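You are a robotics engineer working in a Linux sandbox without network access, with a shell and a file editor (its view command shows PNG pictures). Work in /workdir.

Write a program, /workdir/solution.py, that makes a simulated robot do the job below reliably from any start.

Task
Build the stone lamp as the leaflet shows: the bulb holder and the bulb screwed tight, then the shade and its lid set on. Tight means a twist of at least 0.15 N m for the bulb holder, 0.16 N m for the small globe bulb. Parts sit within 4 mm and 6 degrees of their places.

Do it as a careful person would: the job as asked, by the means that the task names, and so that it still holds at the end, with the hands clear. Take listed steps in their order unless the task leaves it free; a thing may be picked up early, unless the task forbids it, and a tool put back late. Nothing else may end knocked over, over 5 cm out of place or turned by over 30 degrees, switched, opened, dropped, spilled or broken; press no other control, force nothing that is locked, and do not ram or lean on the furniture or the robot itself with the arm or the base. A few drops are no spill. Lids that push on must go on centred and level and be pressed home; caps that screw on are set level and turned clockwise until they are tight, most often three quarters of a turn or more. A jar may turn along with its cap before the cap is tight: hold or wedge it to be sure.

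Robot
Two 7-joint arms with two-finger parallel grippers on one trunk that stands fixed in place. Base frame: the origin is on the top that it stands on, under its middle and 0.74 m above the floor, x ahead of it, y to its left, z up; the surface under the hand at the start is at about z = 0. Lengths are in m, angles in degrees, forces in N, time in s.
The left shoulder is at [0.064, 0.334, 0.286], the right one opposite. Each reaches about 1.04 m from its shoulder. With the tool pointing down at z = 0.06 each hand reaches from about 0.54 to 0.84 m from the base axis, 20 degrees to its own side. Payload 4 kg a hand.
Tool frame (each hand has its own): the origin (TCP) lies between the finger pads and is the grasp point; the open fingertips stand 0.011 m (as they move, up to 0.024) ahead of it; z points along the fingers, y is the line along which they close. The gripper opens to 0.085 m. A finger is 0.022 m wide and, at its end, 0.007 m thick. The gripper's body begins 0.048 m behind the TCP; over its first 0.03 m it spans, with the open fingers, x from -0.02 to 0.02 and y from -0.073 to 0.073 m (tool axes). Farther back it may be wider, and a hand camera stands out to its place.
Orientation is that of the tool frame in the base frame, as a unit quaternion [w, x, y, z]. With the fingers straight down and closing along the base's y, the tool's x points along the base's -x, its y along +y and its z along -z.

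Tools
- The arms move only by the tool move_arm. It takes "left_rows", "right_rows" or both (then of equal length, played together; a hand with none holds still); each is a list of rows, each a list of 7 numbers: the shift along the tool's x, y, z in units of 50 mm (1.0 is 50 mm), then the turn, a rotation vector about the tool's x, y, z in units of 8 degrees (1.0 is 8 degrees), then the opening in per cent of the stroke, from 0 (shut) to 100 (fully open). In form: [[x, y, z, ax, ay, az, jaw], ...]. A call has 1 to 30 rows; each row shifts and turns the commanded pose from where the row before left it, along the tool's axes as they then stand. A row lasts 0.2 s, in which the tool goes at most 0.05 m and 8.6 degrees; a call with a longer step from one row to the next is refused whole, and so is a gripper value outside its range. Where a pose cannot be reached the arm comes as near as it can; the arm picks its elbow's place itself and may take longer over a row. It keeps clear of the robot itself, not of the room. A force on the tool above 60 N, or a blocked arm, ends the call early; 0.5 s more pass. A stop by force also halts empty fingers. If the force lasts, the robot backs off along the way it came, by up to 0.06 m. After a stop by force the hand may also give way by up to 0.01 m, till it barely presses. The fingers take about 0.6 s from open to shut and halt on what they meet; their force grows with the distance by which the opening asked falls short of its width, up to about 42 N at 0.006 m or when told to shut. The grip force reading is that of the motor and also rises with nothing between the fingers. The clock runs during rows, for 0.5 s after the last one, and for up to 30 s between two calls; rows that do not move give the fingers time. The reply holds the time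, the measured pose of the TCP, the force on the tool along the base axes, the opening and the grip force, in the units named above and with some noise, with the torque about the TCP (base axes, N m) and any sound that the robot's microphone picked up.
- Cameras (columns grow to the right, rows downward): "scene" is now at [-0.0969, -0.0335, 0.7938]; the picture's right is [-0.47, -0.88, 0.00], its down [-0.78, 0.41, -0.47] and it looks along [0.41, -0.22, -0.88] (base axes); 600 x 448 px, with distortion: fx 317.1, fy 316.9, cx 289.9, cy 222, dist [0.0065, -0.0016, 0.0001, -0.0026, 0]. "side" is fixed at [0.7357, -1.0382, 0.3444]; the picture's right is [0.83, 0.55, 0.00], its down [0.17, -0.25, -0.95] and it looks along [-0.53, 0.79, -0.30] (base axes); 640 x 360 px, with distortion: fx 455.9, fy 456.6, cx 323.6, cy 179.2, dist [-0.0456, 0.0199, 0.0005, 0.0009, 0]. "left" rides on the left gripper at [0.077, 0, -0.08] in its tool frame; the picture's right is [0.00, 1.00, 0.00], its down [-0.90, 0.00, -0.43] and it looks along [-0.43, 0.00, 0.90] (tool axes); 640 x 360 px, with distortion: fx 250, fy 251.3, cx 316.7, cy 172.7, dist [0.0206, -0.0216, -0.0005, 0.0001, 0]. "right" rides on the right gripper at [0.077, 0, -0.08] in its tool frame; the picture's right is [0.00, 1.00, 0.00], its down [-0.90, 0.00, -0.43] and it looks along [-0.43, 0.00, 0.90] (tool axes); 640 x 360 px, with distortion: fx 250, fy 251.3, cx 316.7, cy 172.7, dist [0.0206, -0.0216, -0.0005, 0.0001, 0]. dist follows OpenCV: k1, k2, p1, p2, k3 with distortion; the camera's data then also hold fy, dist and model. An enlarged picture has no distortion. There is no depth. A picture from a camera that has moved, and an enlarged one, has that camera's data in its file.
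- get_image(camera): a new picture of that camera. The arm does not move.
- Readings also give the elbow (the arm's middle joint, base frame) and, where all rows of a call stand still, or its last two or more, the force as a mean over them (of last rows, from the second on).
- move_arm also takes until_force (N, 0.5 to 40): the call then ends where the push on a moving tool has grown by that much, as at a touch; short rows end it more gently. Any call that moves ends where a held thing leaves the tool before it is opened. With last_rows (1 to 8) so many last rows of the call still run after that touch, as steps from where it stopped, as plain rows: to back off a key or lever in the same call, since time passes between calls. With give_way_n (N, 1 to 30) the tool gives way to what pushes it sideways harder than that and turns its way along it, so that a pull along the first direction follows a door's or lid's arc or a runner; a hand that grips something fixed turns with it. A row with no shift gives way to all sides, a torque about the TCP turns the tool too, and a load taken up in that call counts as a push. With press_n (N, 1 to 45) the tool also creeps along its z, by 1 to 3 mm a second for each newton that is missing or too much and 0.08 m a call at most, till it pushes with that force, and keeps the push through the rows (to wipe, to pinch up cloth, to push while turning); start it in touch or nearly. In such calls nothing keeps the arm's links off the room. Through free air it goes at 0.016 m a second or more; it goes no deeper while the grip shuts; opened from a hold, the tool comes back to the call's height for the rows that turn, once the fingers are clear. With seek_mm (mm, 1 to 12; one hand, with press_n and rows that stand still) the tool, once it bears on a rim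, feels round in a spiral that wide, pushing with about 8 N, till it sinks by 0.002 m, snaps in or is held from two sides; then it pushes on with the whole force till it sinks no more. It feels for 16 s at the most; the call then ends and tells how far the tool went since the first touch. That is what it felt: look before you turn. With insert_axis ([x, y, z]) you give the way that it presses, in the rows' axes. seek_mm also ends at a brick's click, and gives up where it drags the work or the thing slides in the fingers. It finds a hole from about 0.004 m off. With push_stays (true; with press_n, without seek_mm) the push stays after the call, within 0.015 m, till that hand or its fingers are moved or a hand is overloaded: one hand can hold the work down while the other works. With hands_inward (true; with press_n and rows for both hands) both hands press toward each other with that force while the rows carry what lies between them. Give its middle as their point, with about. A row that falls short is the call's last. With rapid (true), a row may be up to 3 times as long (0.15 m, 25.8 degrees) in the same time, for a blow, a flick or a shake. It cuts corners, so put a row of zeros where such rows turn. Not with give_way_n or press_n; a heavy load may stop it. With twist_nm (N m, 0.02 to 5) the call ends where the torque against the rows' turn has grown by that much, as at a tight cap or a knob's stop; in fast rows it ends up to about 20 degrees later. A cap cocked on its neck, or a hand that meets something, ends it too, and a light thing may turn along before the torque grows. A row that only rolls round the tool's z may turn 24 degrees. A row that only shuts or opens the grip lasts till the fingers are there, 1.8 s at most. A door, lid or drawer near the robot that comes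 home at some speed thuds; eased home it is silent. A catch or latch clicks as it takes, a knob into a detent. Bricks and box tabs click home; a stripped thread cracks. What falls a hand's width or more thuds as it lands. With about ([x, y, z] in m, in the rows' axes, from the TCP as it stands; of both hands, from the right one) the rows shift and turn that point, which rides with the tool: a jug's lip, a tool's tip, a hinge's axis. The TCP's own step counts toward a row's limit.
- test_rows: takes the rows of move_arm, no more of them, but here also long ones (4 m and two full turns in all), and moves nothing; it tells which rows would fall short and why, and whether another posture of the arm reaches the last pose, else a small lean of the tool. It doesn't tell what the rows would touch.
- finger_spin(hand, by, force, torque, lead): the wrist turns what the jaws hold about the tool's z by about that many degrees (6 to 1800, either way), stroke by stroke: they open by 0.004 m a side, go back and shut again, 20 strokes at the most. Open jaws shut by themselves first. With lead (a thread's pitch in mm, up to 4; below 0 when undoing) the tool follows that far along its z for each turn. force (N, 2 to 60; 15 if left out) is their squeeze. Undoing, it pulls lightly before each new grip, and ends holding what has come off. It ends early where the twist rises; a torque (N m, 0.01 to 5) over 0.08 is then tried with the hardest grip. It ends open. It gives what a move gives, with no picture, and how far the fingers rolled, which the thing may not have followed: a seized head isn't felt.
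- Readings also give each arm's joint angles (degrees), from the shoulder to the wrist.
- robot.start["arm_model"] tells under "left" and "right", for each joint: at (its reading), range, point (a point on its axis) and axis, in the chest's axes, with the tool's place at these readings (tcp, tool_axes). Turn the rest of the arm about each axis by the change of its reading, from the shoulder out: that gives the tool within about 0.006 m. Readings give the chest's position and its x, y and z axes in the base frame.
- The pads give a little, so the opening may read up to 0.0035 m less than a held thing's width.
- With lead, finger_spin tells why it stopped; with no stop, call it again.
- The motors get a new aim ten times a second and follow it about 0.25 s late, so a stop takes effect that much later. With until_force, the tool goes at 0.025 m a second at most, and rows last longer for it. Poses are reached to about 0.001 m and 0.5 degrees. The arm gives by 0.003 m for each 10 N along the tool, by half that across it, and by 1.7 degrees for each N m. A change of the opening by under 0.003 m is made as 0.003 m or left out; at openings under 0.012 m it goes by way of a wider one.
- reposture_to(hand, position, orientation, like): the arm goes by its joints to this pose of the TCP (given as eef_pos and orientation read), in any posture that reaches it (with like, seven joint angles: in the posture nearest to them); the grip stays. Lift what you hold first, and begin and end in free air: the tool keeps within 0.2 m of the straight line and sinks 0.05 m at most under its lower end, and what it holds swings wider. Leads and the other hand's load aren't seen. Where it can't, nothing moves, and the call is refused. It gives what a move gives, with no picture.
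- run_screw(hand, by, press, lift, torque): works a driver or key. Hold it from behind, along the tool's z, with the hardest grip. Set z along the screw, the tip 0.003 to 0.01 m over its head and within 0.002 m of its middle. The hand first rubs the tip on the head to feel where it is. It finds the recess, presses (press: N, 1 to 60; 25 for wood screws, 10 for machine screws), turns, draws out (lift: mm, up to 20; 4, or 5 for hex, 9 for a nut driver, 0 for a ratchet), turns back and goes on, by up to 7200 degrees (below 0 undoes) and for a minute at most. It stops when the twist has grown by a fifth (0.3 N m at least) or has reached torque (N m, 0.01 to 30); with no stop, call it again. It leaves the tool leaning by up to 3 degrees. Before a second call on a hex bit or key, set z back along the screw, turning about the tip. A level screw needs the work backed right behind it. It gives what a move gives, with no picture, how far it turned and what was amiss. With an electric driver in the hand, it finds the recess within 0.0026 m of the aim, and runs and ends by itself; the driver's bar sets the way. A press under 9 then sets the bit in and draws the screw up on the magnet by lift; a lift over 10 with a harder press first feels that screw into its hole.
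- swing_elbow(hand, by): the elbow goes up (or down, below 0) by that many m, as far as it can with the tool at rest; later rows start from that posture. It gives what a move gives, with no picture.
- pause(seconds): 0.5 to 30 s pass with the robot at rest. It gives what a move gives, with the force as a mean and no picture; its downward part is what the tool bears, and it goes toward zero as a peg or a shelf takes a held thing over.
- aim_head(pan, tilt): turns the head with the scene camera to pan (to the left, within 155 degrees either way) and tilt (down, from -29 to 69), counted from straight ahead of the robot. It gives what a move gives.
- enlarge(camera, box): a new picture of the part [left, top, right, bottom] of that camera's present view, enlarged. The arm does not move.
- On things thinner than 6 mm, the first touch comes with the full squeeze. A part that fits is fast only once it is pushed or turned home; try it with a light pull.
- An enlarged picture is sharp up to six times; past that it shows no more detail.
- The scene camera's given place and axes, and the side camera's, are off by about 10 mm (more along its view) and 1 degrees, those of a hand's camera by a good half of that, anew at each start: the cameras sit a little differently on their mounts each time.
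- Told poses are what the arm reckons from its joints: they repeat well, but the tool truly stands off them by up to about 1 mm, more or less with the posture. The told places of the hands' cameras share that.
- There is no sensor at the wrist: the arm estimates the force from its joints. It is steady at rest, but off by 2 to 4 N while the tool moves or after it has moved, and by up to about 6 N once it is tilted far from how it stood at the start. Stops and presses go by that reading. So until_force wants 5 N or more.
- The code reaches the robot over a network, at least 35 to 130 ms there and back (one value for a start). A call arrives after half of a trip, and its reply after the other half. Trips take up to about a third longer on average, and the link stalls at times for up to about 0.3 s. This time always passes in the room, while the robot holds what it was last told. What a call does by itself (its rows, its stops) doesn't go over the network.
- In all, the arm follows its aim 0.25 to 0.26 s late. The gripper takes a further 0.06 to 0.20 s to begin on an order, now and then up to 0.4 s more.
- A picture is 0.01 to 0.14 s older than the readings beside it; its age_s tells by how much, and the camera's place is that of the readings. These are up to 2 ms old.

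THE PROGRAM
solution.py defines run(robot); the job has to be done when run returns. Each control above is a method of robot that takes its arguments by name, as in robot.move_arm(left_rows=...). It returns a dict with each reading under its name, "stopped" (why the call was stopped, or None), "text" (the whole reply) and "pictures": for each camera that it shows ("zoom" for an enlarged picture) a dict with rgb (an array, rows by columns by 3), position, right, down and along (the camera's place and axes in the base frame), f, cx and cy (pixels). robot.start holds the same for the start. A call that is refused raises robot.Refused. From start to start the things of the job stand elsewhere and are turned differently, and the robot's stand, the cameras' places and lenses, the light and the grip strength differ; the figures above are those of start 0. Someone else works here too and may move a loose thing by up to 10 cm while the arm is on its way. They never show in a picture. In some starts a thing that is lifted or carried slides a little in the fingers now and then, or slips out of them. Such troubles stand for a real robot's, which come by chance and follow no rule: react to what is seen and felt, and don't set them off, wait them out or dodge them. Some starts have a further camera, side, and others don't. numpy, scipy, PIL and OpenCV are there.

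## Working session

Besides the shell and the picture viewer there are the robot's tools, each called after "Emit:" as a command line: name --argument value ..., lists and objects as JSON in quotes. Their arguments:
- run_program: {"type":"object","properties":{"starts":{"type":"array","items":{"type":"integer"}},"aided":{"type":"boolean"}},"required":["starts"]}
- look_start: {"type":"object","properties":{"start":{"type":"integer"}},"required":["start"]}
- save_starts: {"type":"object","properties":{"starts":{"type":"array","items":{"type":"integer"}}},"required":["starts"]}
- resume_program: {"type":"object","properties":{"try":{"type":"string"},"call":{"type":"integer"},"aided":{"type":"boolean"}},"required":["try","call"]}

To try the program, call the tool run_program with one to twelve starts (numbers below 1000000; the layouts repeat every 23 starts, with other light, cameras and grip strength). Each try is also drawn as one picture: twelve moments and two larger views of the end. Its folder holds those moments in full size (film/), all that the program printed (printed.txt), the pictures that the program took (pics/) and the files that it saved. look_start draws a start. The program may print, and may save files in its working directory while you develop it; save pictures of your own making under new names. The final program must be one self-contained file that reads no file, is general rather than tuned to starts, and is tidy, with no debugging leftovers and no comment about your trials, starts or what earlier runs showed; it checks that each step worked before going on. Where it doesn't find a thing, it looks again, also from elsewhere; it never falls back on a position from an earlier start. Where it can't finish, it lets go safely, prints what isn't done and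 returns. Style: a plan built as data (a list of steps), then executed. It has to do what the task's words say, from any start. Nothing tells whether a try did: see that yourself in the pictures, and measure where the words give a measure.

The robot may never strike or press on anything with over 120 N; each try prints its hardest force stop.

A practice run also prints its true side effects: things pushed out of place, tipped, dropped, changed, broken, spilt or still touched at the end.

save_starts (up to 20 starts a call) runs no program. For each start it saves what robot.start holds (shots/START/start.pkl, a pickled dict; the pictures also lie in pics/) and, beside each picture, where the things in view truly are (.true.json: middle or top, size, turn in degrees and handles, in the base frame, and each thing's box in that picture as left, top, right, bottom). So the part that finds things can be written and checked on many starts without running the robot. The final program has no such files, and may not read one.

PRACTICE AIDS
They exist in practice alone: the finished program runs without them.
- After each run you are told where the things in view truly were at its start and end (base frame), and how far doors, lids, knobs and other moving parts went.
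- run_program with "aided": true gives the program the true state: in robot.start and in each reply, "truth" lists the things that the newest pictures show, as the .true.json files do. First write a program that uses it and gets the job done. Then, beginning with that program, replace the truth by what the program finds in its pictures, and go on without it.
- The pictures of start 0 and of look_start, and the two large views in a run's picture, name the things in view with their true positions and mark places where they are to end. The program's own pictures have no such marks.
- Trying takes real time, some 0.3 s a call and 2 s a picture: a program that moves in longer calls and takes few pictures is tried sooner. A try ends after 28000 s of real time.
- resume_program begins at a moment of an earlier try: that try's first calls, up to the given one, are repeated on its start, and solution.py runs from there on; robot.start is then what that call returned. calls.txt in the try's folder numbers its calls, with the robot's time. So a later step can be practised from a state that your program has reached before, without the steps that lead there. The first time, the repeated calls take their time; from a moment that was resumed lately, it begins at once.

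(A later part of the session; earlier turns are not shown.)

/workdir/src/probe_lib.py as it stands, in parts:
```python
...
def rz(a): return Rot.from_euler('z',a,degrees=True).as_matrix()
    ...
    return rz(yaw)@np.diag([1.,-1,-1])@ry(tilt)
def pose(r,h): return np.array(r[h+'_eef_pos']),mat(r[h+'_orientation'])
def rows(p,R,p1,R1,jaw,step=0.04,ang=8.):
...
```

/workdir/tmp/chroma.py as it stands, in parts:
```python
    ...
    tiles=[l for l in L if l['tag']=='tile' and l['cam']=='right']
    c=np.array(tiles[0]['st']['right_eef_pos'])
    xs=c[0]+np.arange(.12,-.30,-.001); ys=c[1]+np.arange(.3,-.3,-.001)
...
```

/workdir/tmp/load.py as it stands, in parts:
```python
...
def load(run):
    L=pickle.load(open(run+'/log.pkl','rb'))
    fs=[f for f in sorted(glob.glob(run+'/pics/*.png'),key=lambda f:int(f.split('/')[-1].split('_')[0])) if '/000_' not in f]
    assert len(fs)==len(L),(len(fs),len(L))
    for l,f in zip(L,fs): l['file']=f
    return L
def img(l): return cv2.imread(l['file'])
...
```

View /workdir/tmp/a.png

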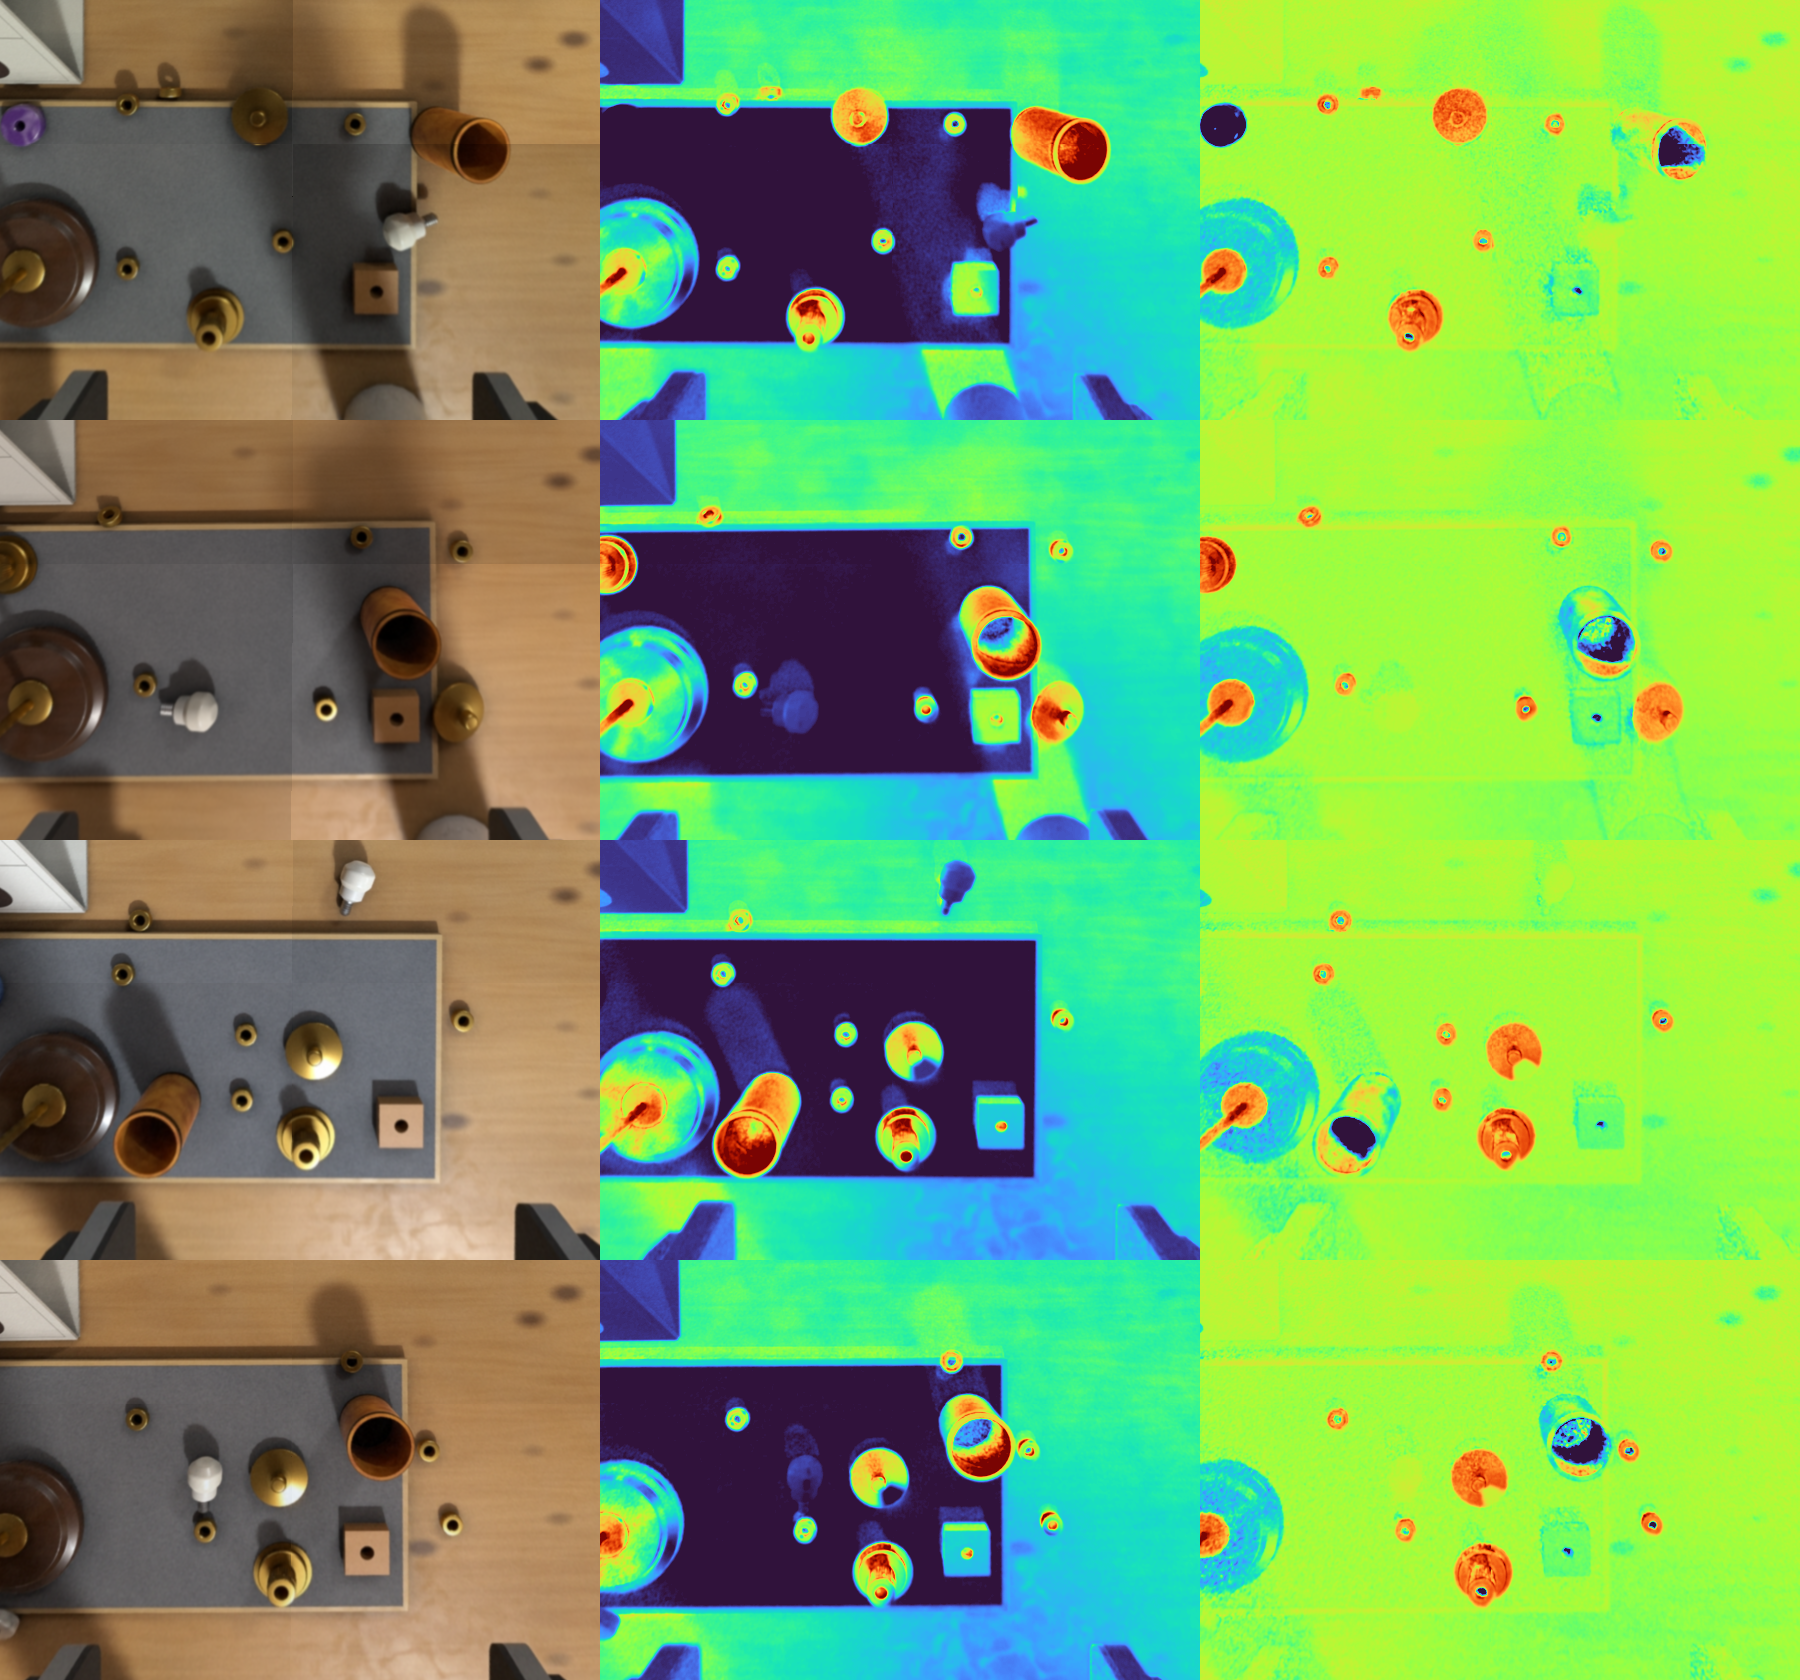

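```bash
cd /workdir; cat > src/a_geometry.py <<'E'
"""Builds the stone lamp: stones and spacers onto the rod, then holder, bulb, shade and lid.

All lengths are in metres and all angles in degrees, except in the profiles (millimetres).
"""
from dataclasses import dataclass, field
from itertools import product

import cv2
import numpy as np
from scipy.spatial.transform import Rotation

UP = np.array([0.0, 0.0, 1.0])


class Trouble(Exception):
    """A step did not work out; the message says what was seen or felt."""


# ----------------------------------------------------------------------------- geometry

def unit(v):
    return v / (np.linalg.norm(v, axis=-1, keepdims=True) + 1e-12)


def turn(vector):
    return Rotation.from_rotvec(vector).as_matrix()


def rot_z(degrees):
    c, s = np.cos(np.radians(degrees)), np.sin(np.radians(degrees))
    return np.array([[c, -s, 0], [s, c, 0], [0, 0, 1]])


def rot_y(degrees):
    c, s = np.cos(np.radians(degrees)), np.sin(np.radians(degrees))
    return np.array([[c, 0, s], [0, 1, 0], [-s, 0, c]])


def angle_between(a, b):
    return float(np.degrees(np.arccos(np.clip(unit(a) @ unit(b), -1, 1))))


def wrap(degrees):
    return (degrees + 180) % 360 - 180


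def upright_on(axis):
    """The smallest rotation that takes the vertical to this axis."""
    hinge = np.cross(UP, axis)
    if np.linalg.norm(hinge) < 1e-9:
        return np.eye(3) if axis[2] > 0 else rot_y(180)
    return turn(unit(hinge) * np.radians(angle_between(UP, axis)))


def direction(heading, lean):
    """The unit vector that leans from the vertical toward a compass heading."""
    return rot_z(heading) @ rot_y(lean) @ UP


def downward(heading, lean=0.0):
    """Tool orientation: fingers down, camera toward the heading; a lean lifts the camera."""
    return rot_z(heading) @ np.diag([1.0, -1.0, -1.0]) @ rot_y(lean)


@dataclass
class Pose:
    p: np.ndarray
    R: np.ndarray = field(default_factory=lambda: np.eye(3))

    def __matmul__(self, other):
        return Pose(self.p + self.R @ other.p, self.R @ other.R)

    @property
    def axis(self):
        return self.R[:, 2]

    @property
    def tilt(self):
        return angle_between(self.axis, UP)

    def inverse(self):
        return Pose(-self.R.T @ self.p, self.R.T)

    def outward(self, points):
        return points @ self.R.T + self.p

    def inward(self, points):
        return (points - self.p) @ self.R

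    def shifted(self, shift):
        return Pose(self.p + shift, self.R)

    def raised(self, height):
        return self.shifted(height * UP)

    def toward(self, other, share):
        swing = Rotation.from_matrix(self.R.T @ other.R).as_rotvec()
        return Pose(self.p + share * (other.p - self.p), self.R @ turn(share * swing))

    def gap(self, other):
        """Distance and angle to another pose."""
        swing = Rotation.from_matrix(self.R.T @ other.R).magnitude()
        return float(np.linalg.norm(other.p - self.p)), float(np.degrees(swing))


def box_distance(points, middle, half):
    """Signed distance of points from boxes that lie along the axes."""
    q = np.abs(points - middle) - half
    return np.linalg.norm(np.maximum(q, 0), axis=-1) + np.minimum(q.max(axis=-1), 0)


E
cat > src/b_shapes.py <<'E'
# ----------------------------------------------------------------------------- the parts

class Shape:
    """A turned part. The profile lists (radius, height) counter-clockwise from the underside;
    a third entry marks a corner that shows as a line even where it is no outline."""

    CELL = 0.0001

    def __init__(self, paint, profile, flips=False):
        self.paint, self.flips = paint, flips
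        self.corners = np.array([c[:2] for c in profile], float) / 1000
        self.sharp = np.array([len(c) > 2 for c in profile])
        self.radius, self.height = self.corners.max(axis=0)
        self.size = float(np.hypot(2 * self.radius, self.height))
        self.sides = np.roll(self.corners, -1, axis=0) - self.corners
        self.normals = unit(self.sides[:, ::-1] * [1, -1])
        solid = np.zeros((int(self.height / self.CELL) + 9, int(self.radius / self.CELL) + 9), np.uint8)
        cv2.fillPoly(solid, [np.round(self.corners / self.CELL + [0, 4]).astype(np.int32)], 1)
        self.core = cv2.erode(solid, np.ones((5, 5), np.uint8), borderType=cv2.BORDER_REPLICATE) > 0
        self.skin = self._skin()

    def _skin(self, spacing=0.005):
        rings = []
        for corner, side in zip(self.corners, self.sides):
            for share in np.arange(0, 1, spacing / max(np.linalg.norm(side), spacing)):
                r, z = corner + share * side
                a = np.linspace(0, 2 * np.pi, max(1, int(2.4 * np.pi * r / spacing)), endpoint=False)
                rings.append(np.column_stack([r * np.cos(a), r * np.sin(a), z + 0 * a]))
        return np.vstack(rings)

    def middle(self, pose):
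        return pose.p + pose.axis * self.height / 2

    def lowest(self, pose):
        upness = pose.axis[2]
        return pose.p[2] + np.min(self.corners @ [-np.sqrt(max(0, 1 - upness ** 2)), upness])

    def blocks(self, points, rays):
        """Whether rays from these points run through the part (its own frame)."""
        steps = np.concatenate([np.arange(0.0006, 0.005, 0.0007), np.arange(0.005, self.size, 0.0018)])
        q = points[:, None] + steps[:, None] * rays[:, None]
        row = np.clip((q[..., 2] / self.CELL + 4.5).astype(int), 0, self.core.shape[0] - 1)
        col = np.minimum((np.hypot(q[..., 0], q[..., 1]) / self.CELL + 0.5).astype(int), self.core.shape[1] - 1)
        return self.core[row, col].any(axis=1)

    def lines(self, eye, spacing):
        """Points of the lines seen from the eye, the direction across each line, and which of
        the points lie on the outline against the background (all in the part's frame)."""
        far, facing = np.hypot(eye[0], eye[1]) + 1e-9, np.arctan2(eye[1], eye[0])
        counts = np.where(self.corners[:, 0] > 0, np.maximum(12, 2 * np.pi * self.corners[:, 0] / spacing), 0).astype(int)
        ring = np.repeat(np.arange(len(counts)), counts)
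        around = np.concatenate([(np.arange(n) + 0.5) * 2 * np.pi / n for n in counts if n])
        sight = np.column_stack([far * np.cos(around), np.full(len(ring), eye[2])]) - self.corners[ring]
        after, before = self.normals[ring], self.normals[ring - 1]
        shows_after, shows_before = (sight * after).sum(1) > 0, (sight * before).sum(1) > 0
        bulges = before[:, 0] * after[:, 1] > before[:, 1] * after[:, 0]
        rim = (shows_after != shows_before) & bulges
        keep = rim | (shows_after & shows_before & self.sharp[ring])
        spots, angles, rims = [self.corners[ring][keep]], [around[keep]], [rim[keep]]
        normals, slopes = [(after + before)[keep]], [np.zeros((keep.sum(), 2))]
        for corner, side, normal in zip(self.corners, self.sides, self.normals):
            n = int(np.linalg.norm(side) / spacing)
            cosine = (corner @ normal - normal[1] * eye[2]) / (normal[0] * far + 1e-12)
            if n and normal[0] > 0 and corner[0] > 0 and abs(cosine) < 1:
                spots.append(np.tile(corner + np.outer((np.arange(n) + 0.5) / n, side), (2, 1)))
                angles.append(np.repeat([np.arccos(cosine), -np.arccos(cosine)], n))
                rims.append(np.ones(2 * n, bool))
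                normals.append(np.tile(normal, (2 * n, 1)))
                slopes.append(np.tile(side, (2 * n, 1)))
        a, rim, slopes = np.concatenate(angles) + facing, np.concatenate(rims), np.vstack(slopes)

        def spun(rz):
            return np.column_stack([rz[:, 0] * np.cos(a), rz[:, 0] * np.sin(a), rz[:, 1]])

        points = spun(np.vstack(spots))
        along = np.where(slopes.any(axis=1)[:, None], spun(slopes), np.column_stack([-np.sin(a), np.cos(a), 0 * a]))
        rays = unit(eye - points)
        across = unit(np.cross(rays, along))
        across *= np.where((across * spun(np.vstack(normals))).sum(1) < 0, -1, 1)[:, None]
        seen = ~self.blocks(points, rays)
        points, across, rays, rim = points[seen], across[seen], rays[seen], rim[seen]
        return points, across, rim & ~self.blocks(points + 0.0006 * across, -rays)


def ring(paint, radius, height, round_off, bore, chamfer):
    """A ring with rounded outer edges and a chamfered bore."""
    a = np.radians([0, 30, 60, 90])
    low = [(radius - round_off * (1 - np.sin(t)), round_off * (1 - np.cos(t))) for t in a]
    high = [(r, height - z) for r, z in low[::-1]]
    inner = [(bore + chamfer, height, 1), (bore, height - chamfer, 1), (bore, chamfer, 1), (bore + chamfer, 0, 1)]
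    return Shape(paint, low + high + inner, flips=True)


STONES = {"green": 29, "red": 27, "blue": 25, "yellow": 23, "purple": 21, "white": 19}
SHAPES = {f"{colour} stone": ring(colour, radius, 13, 2.5, 5.4, 0.7) for colour, radius in STONES.items()}
SHAPES.update({
    "spacer": ring("brass", 11, 9, 0.8, 5.5, 0.8),
    "holder": Shape("brass", [(5.3, 0, 1), (29.5, 0), (29.5, 3, 1), (25.2, 3), (25.2, 9.5, 1), (23.8, 11), (13.6, 11),
                              (14, 19), (14, 31), (13.6, 35.4), (12.6, 36.4, 1), (7, 36.4, 1), (5.8, 35.2, 1),
                              (5.8, 20)]),
    "bulb": Shape("white", [(0, 0), (2.5, 0), (5.2, 2.8), (5.2, 15), (11.3, 19), (11.5, 28), (16.3, 35), (16.3, 47),
                            (8, 56.5), (0, 58)]),
    "shade": Shape("amber", [(25.5, 0, 1), (29, 0, 1), (29, 78, 1), (25.5, 78, 1)], flips=True),
    "lid": Shape("brass", [(0, 0), (23.4, 0), (25, 1.5, 1), (25, 7), (29, 7), (29, 8.8), (4, 14), (4, 16.5),
                           (7.8, 18.7), (7.8, 26.5), (6.2, 28.2, 1), (0, 28.2)]),
    "base": Shape("base", [(0, 0), (64, 0), (65, 2), (65, 11), (62, 14), (57, 15), (53, 22, 1), (20, 22), (20, 25, 1),
                           (4.9, 25), (4.9, 158.2), (4, 160, 1), (0, 160)]),
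})


E
cat > src/c_vision.py <<'E'
# ----------------------------------------------------------------------------- seeing

def ramp(x, low, high):
    return np.clip((x - low) / (high - low), 0, 1)


def tones(rgb, grey, floor=6.0):
    """Lightness, warmth and goldenness, all counted from the board's grey. Shadows leave the
    last two nearly alone; wood is warm but not golden, brass is both."""
    r, g, b = np.moveaxis(np.log(rgb + floor) - np.log(grey + floor), -1, 0)
    return (r + g + b) / 3, r - b, g - b - 0.62 * (r - b)


def paint_share(paint, light, warm, gold):
    """How well pixels match a paint, from 0 to 1."""
    if paint in ("brass", "yellow"):
        return ramp(gold, 0.05, 0.11) * ramp(warm, 0.25, 0.5)
    if paint == "amber":
        return ramp(warm, 1.05, 1.3) * ramp(gold, -0.4, -0.3)
    if paint == "green":
        return ramp(gold, 0.15, 0.3) * ramp(warm, 0.25, 0.0)
    if paint == "red":
        return ramp(gold, -0.2, -0.35) * ramp(warm, 0.35, 0.6) * ramp(light, -1.5, -1.2)
    if paint == "blue":
        return ramp(warm, -0.25, -0.45) * ramp(gold, -0.22, -0.12)
    if paint == "purple":
        return ramp(gold, -0.12, -0.25) * ramp(warm, 0.2, 0.0)
    if paint == "white":
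        return ramp(np.abs(gold), 0.1, 0.06) * ramp(np.abs(warm - 0.1), 0.45, 0.3) * ramp(light + 2 * np.minimum(warm, 0.2), 0.3, 0.6)
    brown = ramp(gold, -0.02, -0.06) * ramp(warm, 0.15, 0.3) * ramp(light, 0.1, -0.2)
    return np.maximum(brown, paint_share("brass", light, warm, gold))


class View:
    """One picture, with the camera's pose, and the tool and jaws that may hide things in it."""

    def __init__(self, picture, grey, mount=None, tool=None, opening=0.0):
        axes = np.column_stack([picture[key] for key in ("right", "down", "along")])
        self.told = Pose(np.array(picture["position"], float), Rotation.from_matrix(axes).as_matrix())
        self.mount = mount or Pose(np.zeros(3))
        self.f, self.centre = picture["f"], np.array([picture["cx"], picture["cy"]])
        self.rgb = cv2.GaussianBlur(np.asarray(picture["rgb"], np.float32), (0, 0), 0.8)
        self.grey, self.tool, self.opening = np.asarray(grey, np.float32), tool, opening
        self.cache = {}

    @property
    def camera(self):
        return self.told @ self.mount

    def project(self, points):
        q = self.camera.inward(points)
        return self.centre + self.f * q[..., :2] / np.maximum(q[..., 2:], 1e-3)

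    def ground(self, pixel, height):
        """The point at this height that a pixel shows."""
        ray = self.camera.R @ np.append((np.asarray(pixel) - self.centre) / self.f, 1)
        return self.camera.p + ray * (height - self.camera.p[2]) / min(ray[2], -1e-3)

    def shows(self, points, margin=0.0015):
        """Which points lie in the picture and are not behind the fingers."""
        uv = self.project(points)
        inside = ((uv > 2) & (uv < np.array(self.rgb.shape[1::-1]) - 3)).all(axis=-1)
        if self.tool is None:
            return inside
        eye = self.tool.inward(self.camera.p)
        rays = self.tool.inward(points) - eye
        rays[np.abs(rays) < 1e-9] = 1e-9
        for middle, half in zip(*finger_boxes(self.opening)):
            ends = (middle - eye - half - margin) / rays, (middle - eye + half + margin) / rays
            enter, leave = np.minimum(*ends).max(axis=-1), np.maximum(*ends).min(axis=-1)
            inside &= (enter > leave) | (enter > 1.2)
        return inside

    def sample(self, image, points):
        uv = self.project(points).astype(np.float32)
        return cv2.remap(image, uv[..., 0], uv[..., 1], cv2.INTER_LINEAR, borderMode=cv2.BORDER_REPLICATE)

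    def paint(self, paint):
        if paint not in self.cache:
            self.cache[paint] = paint_share(paint, *tones(self.rgb, self.grey)).astype(np.float32)
        return self.cache[paint]

    def layers(self, paint, pixels):
        """Tones and the paint's share as one image, smoothed for steps of so many pixels."""
        blur = int(np.log2(max(pixels, 1)) + 0.5)
        if (paint, blur) not in self.cache:
            light, warm, gold = tones(self.rgb, self.grey, 20.0)
            image = np.dstack([0.7 * light, warm, 3.5 * gold, self.paint(paint)]).astype(np.float32)
            self.cache[paint, blur] = cv2.GaussianBlur(image, (0, 0), 0.5 * 2 ** blur) if blur else image
        return self.cache[paint, blur]


def find_edges(view, paint, points, across, outline, reach):
    """For each point of a line, how far across it the picture's edge lies, and how plain it is."""
    pixel = np.median(view.camera.inward(points)[:, 2]) / view.f
    step = max(pixel * 0.8, reach / 9)
    count = max(3, int(round(reach / step)))
    steps = np.arange(-count - 1, count + 2)
    strip = view.sample(view.layers(paint, step / pixel), points[:, None] + (steps * step)[:, None] * across[:, None])
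    change = strip[:, 2:] - strip[:, :-2]
    contrast = np.linalg.norm(change[..., :3], axis=-1)
    plain = contrast / (contrast + 0.1)
    plain[outline] = 0.6 * plain[outline] + 0.5 * np.clip(-2 * change[outline, :, 3], -0.5, 1)
    inner = contrast[:, 1:-1]
    peaks = (inner >= contrast[:, :-2]) & (inner >= contrast[:, 2:])
    merit = peaks * np.maximum(plain[:, 1:-1], 0) * (1 - 0.5 * (steps[2:-2] / count) ** 2)
    rows, best = np.arange(len(points)), merit.argmax(axis=1)
    before, at, after = (contrast[rows, best + k] for k in range(3))
    fine = np.clip(0.5 * (after - before) / np.maximum(2 * at - before - after, 1e-6), -0.5, 0.5)
    return (steps[2:-2][best] + fine) * step, (peaks * np.maximum(plain[:, 1:-1], 0))[rows, best], pixel


def match(shape, pose, view, reach, spacing, hidden=None):
    """Pairs the part's lines with the picture's edges: points, directions, offsets, weights."""
    points, across, outline = shape.lines(pose.inward(view.camera.p), spacing)
    points, across = pose.outward(points), across @ pose.R.T
    seen = view.shows(points)
    if hidden is not None:
        seen &= ~hidden(view, points)
    if seen.sum() < 8:
        return np.zeros((0, 3)), np.zeros((0, 3)), np.zeros(0), np.zeros(0), 0.001
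    points, across, outline = points[seen], across[seen], outline[seen]
    offsets, plain, pixel = find_edges(view, shape.paint, points, across, outline, reach)
    return points, across, offsets, plain * np.where(outline, 1.0, 0.6), pixel


def solve(rows, offsets, weights, reach, firm_rows, firm_offsets):
    """Robust least squares over the edges, together with some firm equations."""
    step = np.zeros(rows.shape[1])
    for width in (0.8, 0.4, 0.25):
        w = weights / (1 + ((offsets - rows @ step) / (width * reach)) ** 2) ** 2
        step = np.linalg.solve(rows.T @ (rows * w[:, None]) + firm_rows.T @ firm_rows,
                               rows.T @ (w * offsets) + firm_rows.T @ firm_offsets)
    return step


COARSE = (0.007, 0.004, 0.0025, 0.0015)
FINE = (0.002, 0.0012, 0.0008, 0.0006, 0.0006)


def fit(shape, pose, views, reaches, floor=None, level=False, hidden=None):
    """Moves the pose till the part's lines lie on the pictures' edges. With a floor, the part
    rests on that height; a level part keeps its axis."""
    for reach in reaches:
        spacing = shape.radius / (5 if reach > 0.002 else 10)
        found = [match(shape, pose, view, reach, spacing, hidden) for view in views]
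        points, across, offsets, weights = (np.concatenate([f[k] for f in found]) for k in range(4))
        middle = shape.middle(pose)
        rows = np.hstack([across, np.cross(points - middle, across) @ pose.R[:, :2] / shape.radius])
        firm = np.diag([0.1, 0.1, 0.1] + [1e3 if level else 0.3] * 2)
        wanted = np.zeros(5)
        if floor is not None:
            firm[2, 2], wanted[2] = 30, 30 * (floor - shape.lowest(pose))
        step = solve(rows, offsets, weights, reach, firm, wanted)
        R = turn(pose.R[:, :2] @ step[3:] / shape.radius) @ pose.R
        pose = Pose(middle + step[:3] - R[:, 2] * shape.height / 2, R)
    return pose


def silhouette(shape, pose, view):
    """The pixels that the part covers."""
    a = np.linspace(0, 2 * np.pi, 32, endpoint=False)
    r, z = shape.corners.T[:, :, None]
    rings = view.project(pose.outward(np.stack([r * np.cos(a), r * np.sin(a), z + 0 * a], axis=-1)))
    rings = np.clip(np.round(rings), -5000, 5000).astype(np.int32)
    mask = np.zeros(view.rgb.shape[:2], np.uint8)
    for pair in zip(rings, np.roll(rings, 1, axis=0)):
        cv2.fillConvexPoly(mask, cv2.convexHull(np.vstack(pair)), 1)
    return mask > 0


def agreement(shape, pose, views, hidden=None):
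    """How well the part's lines lie on edges in the pictures, from 0 to about 1."""
    scores = []
    for view in views:
        _, _, offsets, weights, pixel = match(shape, pose, view, 0.001, shape.radius / 10, hidden)
        scores.append(np.sum(weights / (1 + (offsets / (0.00025 + 0.6 * pixel)) ** 2)) / max(len(weights), 40))
    return float(np.mean(scores))


def resting(shape, view, pixel, axis, floor):
    """The pose with this axis that rests on the floor and shows its middle at the pixel."""
    pose = Pose(np.zeros(3), upright_on(axis))
    rise = shape.middle(pose)[2] - shape.lowest(pose)
    return pose.shifted(view.ground(pixel, floor + rise) - shape.middle(pose))


E
cat > src/d_hand.py <<'E'
# ----------------------------------------------------------------------------- the hand's shape

STROKE = 0.085


def fingertip(opening):
    """How far the fingertips stand ahead of the TCP; the fingers swing on 57 mm links."""
    return np.sqrt(0.057 ** 2 - (opening / 2 - 0.006) ** 2) - 0.0327


def as_boxes(spans):
    spans = np.array(spans, float)
    return (spans[:, ::2] + spans[:, 1::2]) / 2, np.abs(spans[:, 1::2] - spans[:, ::2]) / 2


def finger_boxes(opening):
    """Pads, their backs and the knuckles in the tool frame, as middles and half sizes."""
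    tip, y = fingertip(opening), opening / 2
    spans = []
    for s in (1, -1):
        spans += [(-0.011, 0.011, s * y, s * (y + 0.007), tip - 0.038, tip),
                  (-0.008, 0.008, s * y, s * (y + 0.014), tip - 0.038, tip - 0.006),
                  (-0.014, 0.014, s * y, s * (y + 0.022), tip - 0.048, tip - 0.034),
                  (-0.019, 0.019, s * (y + 0.001), s * (0.044 + 0.37 * opening), tip - 0.066, tip - 0.042),
                  (-0.02, 0.02, s * 0.02, s * 0.073, -0.098, tip - 0.06)]
    return as_boxes(spans)


E
cat > tmp/t1.py <<'E'
import sys,time; sys.path.insert(0,'tmp')
from load import load,img
for f in ('a_geometry','b_shapes','c_vision','d_hand'): exec(open(f'src/{f}.py').read())
def things(l):
    T=l['truth']; return T['things'] if isinstance(T,dict) else T
def kind(n): return {'brass spacer':'spacer','bulb holder':'holder','small globe bulb':'bulb','amber lamp shade':'shade','brass shade lid':'lid','lamp base':'base'}.get(n,n.replace(' disc',''))
def toolpose(l):
    h=l['cam']; q=l['st'][h+'_orientation']; return Pose(np.array(l['st'][h+'_eef_pos']),Rotation.from_quat([*q[1:],q[0]]).as_matrix())
def view(l,grey,mount=None):
    p=dict(l['pic']); p['rgb']=img(l)[...,::-1]
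    if l['cam']=='scene': return View(p,grey)
    return View(p,grey,mount,toolpose(l),l['st'][l['cam']+'_opening'])
def greyof(L,h):
    l=[l for l in L if l['tag']=='tile' and l['cam']==h]
    px=np.vstack([img(k)[::4,::4,::-1].reshape(-1,3) for k in l]).astype(float)
    lg=np.log(px+6); m=(np.abs(lg[:,0]-lg[:,2])<.2)&(px[:,1]>55)&(px[:,1]<150)
    return np.median(px[m],0)
def draw(v,shape,pose,im=None,col=None):
    im=np.clip(v.rgb[...,::-1]*1.2,0,255).astype('u1').copy() if im is None else im
    P,A,O=shape.lines(pose.inward(v.camera.p),shape.radius/10); P=pose.outward(P); s=v.shows(P)
    for q,o in zip(v.project(P)[s],O[s]): cv2.circle(im,(int(round(q[0]*16)),int(round(q[1]*16))),20,col or ((0,255,0) if o else (255,0,255)),-1,cv2.LINE_AA,4)
    return im
def sheet(ims,cols,out='tmp/a.png'):
    while len(ims)%cols: ims.append(ims[0]*0)
    cv2.imwrite(out,np.vstack([np.hstack(ims[i:i+cols]) for i in range(0,len(ims),cols)]))
E
cat > tmp/t2.py <<'E'
exec(open('tmp/t1.py').read())
import collections
st=collections.defaultdict(list)
for s in range(12):
    L=load(f'runs/009_start{s}'); G={h:greyof(L,h) for h in ('left','right')}
    for l in L:
        if l['box'] is None or l['tag']=='tile': continue
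        v=view(l,G[l['cam']]); T=[t for t in things(l) if t['name']==l['tag']]
        if not T: continue
        t=min(T,key=lambda t:np.linalg.norm(v.project(np.array(t['centre']))-[320,180]))
        k=kind(t['name']); c=v.project(np.array(t['centre'])); rad=SHAPES[k].radius*v.f/.47
        yy,xx=np.mgrid[:360,:640]; d=np.hypot(xx-c[0],yy-c[1]); m=(d<.7*rad)&(d>.4*rad)
        st[k].append([np.median(x[m]) for x in tones(v.rgb,v.grey)])
for k,a in st.items():
    a=np.array(a); print(f'{k:14s}',*[np.round(np.percentile(a[:,i],[0,15,50,85,100]),2) for i in range(3)])
E
python3 tmp/t2.py
```

```text
Traceback (most recent call last):
  File "/workdir/tmp/t2.py", line 13, in <module>
    st[k].append([np.median(x[m]) for x in tones(v.rgb,v.grey)])
                            ~^^^
IndexError: boolean index did not match indexed array along axis 0; size of axis is 358 but size of corresponding boolean axis is 360
```

```bash
cd /workdir && ls -la . src tmp runs
```

```text
.:
total 44
drwxr-xr-x  8 agent agent 4096 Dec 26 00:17 .
drwxr-xr-x 22 root  root  4096 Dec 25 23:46 ..
drwxr-xr-x  2 agent agent 4096 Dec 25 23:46 pics
drwxr-xr-x 20 agent agent 4096 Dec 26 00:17 runs
drwxr-xr-x 30 agent agent 4096 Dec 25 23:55 shots
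-rw-r--r--  1 agent agent 4338 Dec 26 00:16 solution.py
drwxr-xr-x  2 agent agent 4096 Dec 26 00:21 src
drwxr-xr-x  3 agent agent 4096 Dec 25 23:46 start0
drwxr-xr-x  2 agent agent 4096 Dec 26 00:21 tmp

runs:
total 80
drwxr-xr-x 20 agent agent 4096 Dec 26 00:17 .
drwxr-xr-x  8 agent agent 4096 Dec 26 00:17 ..
drwxr-xr-x  4 agent agent 4096 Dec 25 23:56 003_start7
drwxr-xr-x  4 agent agent 4096 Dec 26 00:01 004_start7
drwxr-xr-x  4 agent agent 4096 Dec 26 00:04 005_start8
drwxr-xr-x  4 agent agent 4096 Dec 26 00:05 006_start8
drwxr-xr-x  4 agent agent 4096 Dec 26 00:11 007_start0
drwxr-xr-x  4 agent agent 4096 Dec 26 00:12 008_start0
drwxr-xr-x  4 agent agent 4096 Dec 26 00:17 009_start0
drwxr-xr-x  4 agent agent 4096 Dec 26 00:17 009_start1
drwxr-xr-x  4 agent agent 4096 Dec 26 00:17 009_start10
drwxr-xr-x  4 agent agent 4096 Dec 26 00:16 009_start11
drwxr-xr-x  4 agent agent 4096 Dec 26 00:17 009_start2
drwxr-xr-x  4 agent agent 4096 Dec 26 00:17 009_start3
drwxr-xr-x  4 agent agent 4096 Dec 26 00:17 009_start4
drwxr-xr-x  4 agent agent 4096 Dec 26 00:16 009_start5
drwxr-xr-x  4 agent agent 4096 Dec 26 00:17 009_start6
drwxr-xr-x  4 agent agent 4096 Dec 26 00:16 009_start7
drwxr-xr-x  4 agent agent 4096 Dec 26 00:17 009_start8
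drwxr-xr-x  4 agent agent 4096 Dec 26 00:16 009_start9

src:
total 40
drwxr-xr-x 2 agent agent 4096 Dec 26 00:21 .
drwxr-xr-x 8 agent agent 4096 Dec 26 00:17 ..
-rw-r--r-- 1 agent agent 3183 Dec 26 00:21 a_geometry.py
-rw-r--r-- 1 agent agent 6631 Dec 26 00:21 b_shapes.py
-rw-r--r-- 1 agent agent 9268 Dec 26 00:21 c_vision.py
-rw-r--r-- 1 agent agent 1109 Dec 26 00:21 d_hand.py
-rw-r--r-- 1 agent agent 3252 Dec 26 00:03 probe_lib.py

tmp:
total 11080
drwxr-xr-x 2 agent agent    4096 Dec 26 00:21 .
drwxr-xr-x 8 agent agent    4096 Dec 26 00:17 ..
-rw-r--r-- 1 agent agent 3673216 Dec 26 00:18 a.png
-rw-r--r-- 1 agent agent     854 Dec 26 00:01 base.py
-rw-r--r-- 1 agent agent    1254 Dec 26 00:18 chroma.py
-rw-r--r-- 1 agent agent     593 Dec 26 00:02 k.py
-rw-r--r-- 1 agent agent    1143 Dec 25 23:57 leaf.py
-rw-r--r-- 1 agent agent    1459 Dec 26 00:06 load.py
-rw-r--r-- 1 agent agent     736 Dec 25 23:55 lst.py
-rw-r--r-- 1 agent agent 2536058 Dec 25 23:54 m0.png
-rw-r--r-- 1 agent agent 2547733 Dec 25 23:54 m1.png
-rw-r--r-- 1 agent agent 2528903 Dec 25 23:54 m2.png
-rw-r--r-- 1 agent agent     588 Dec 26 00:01 mont.py
-rw-r--r-- 1 agent agent    1260 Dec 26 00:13 prof.py
-rw-r--r-- 1 agent agent    1611 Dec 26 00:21 t1.py
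-rw-r--r-- 1 agent agent     831 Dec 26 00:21 t2.py
```

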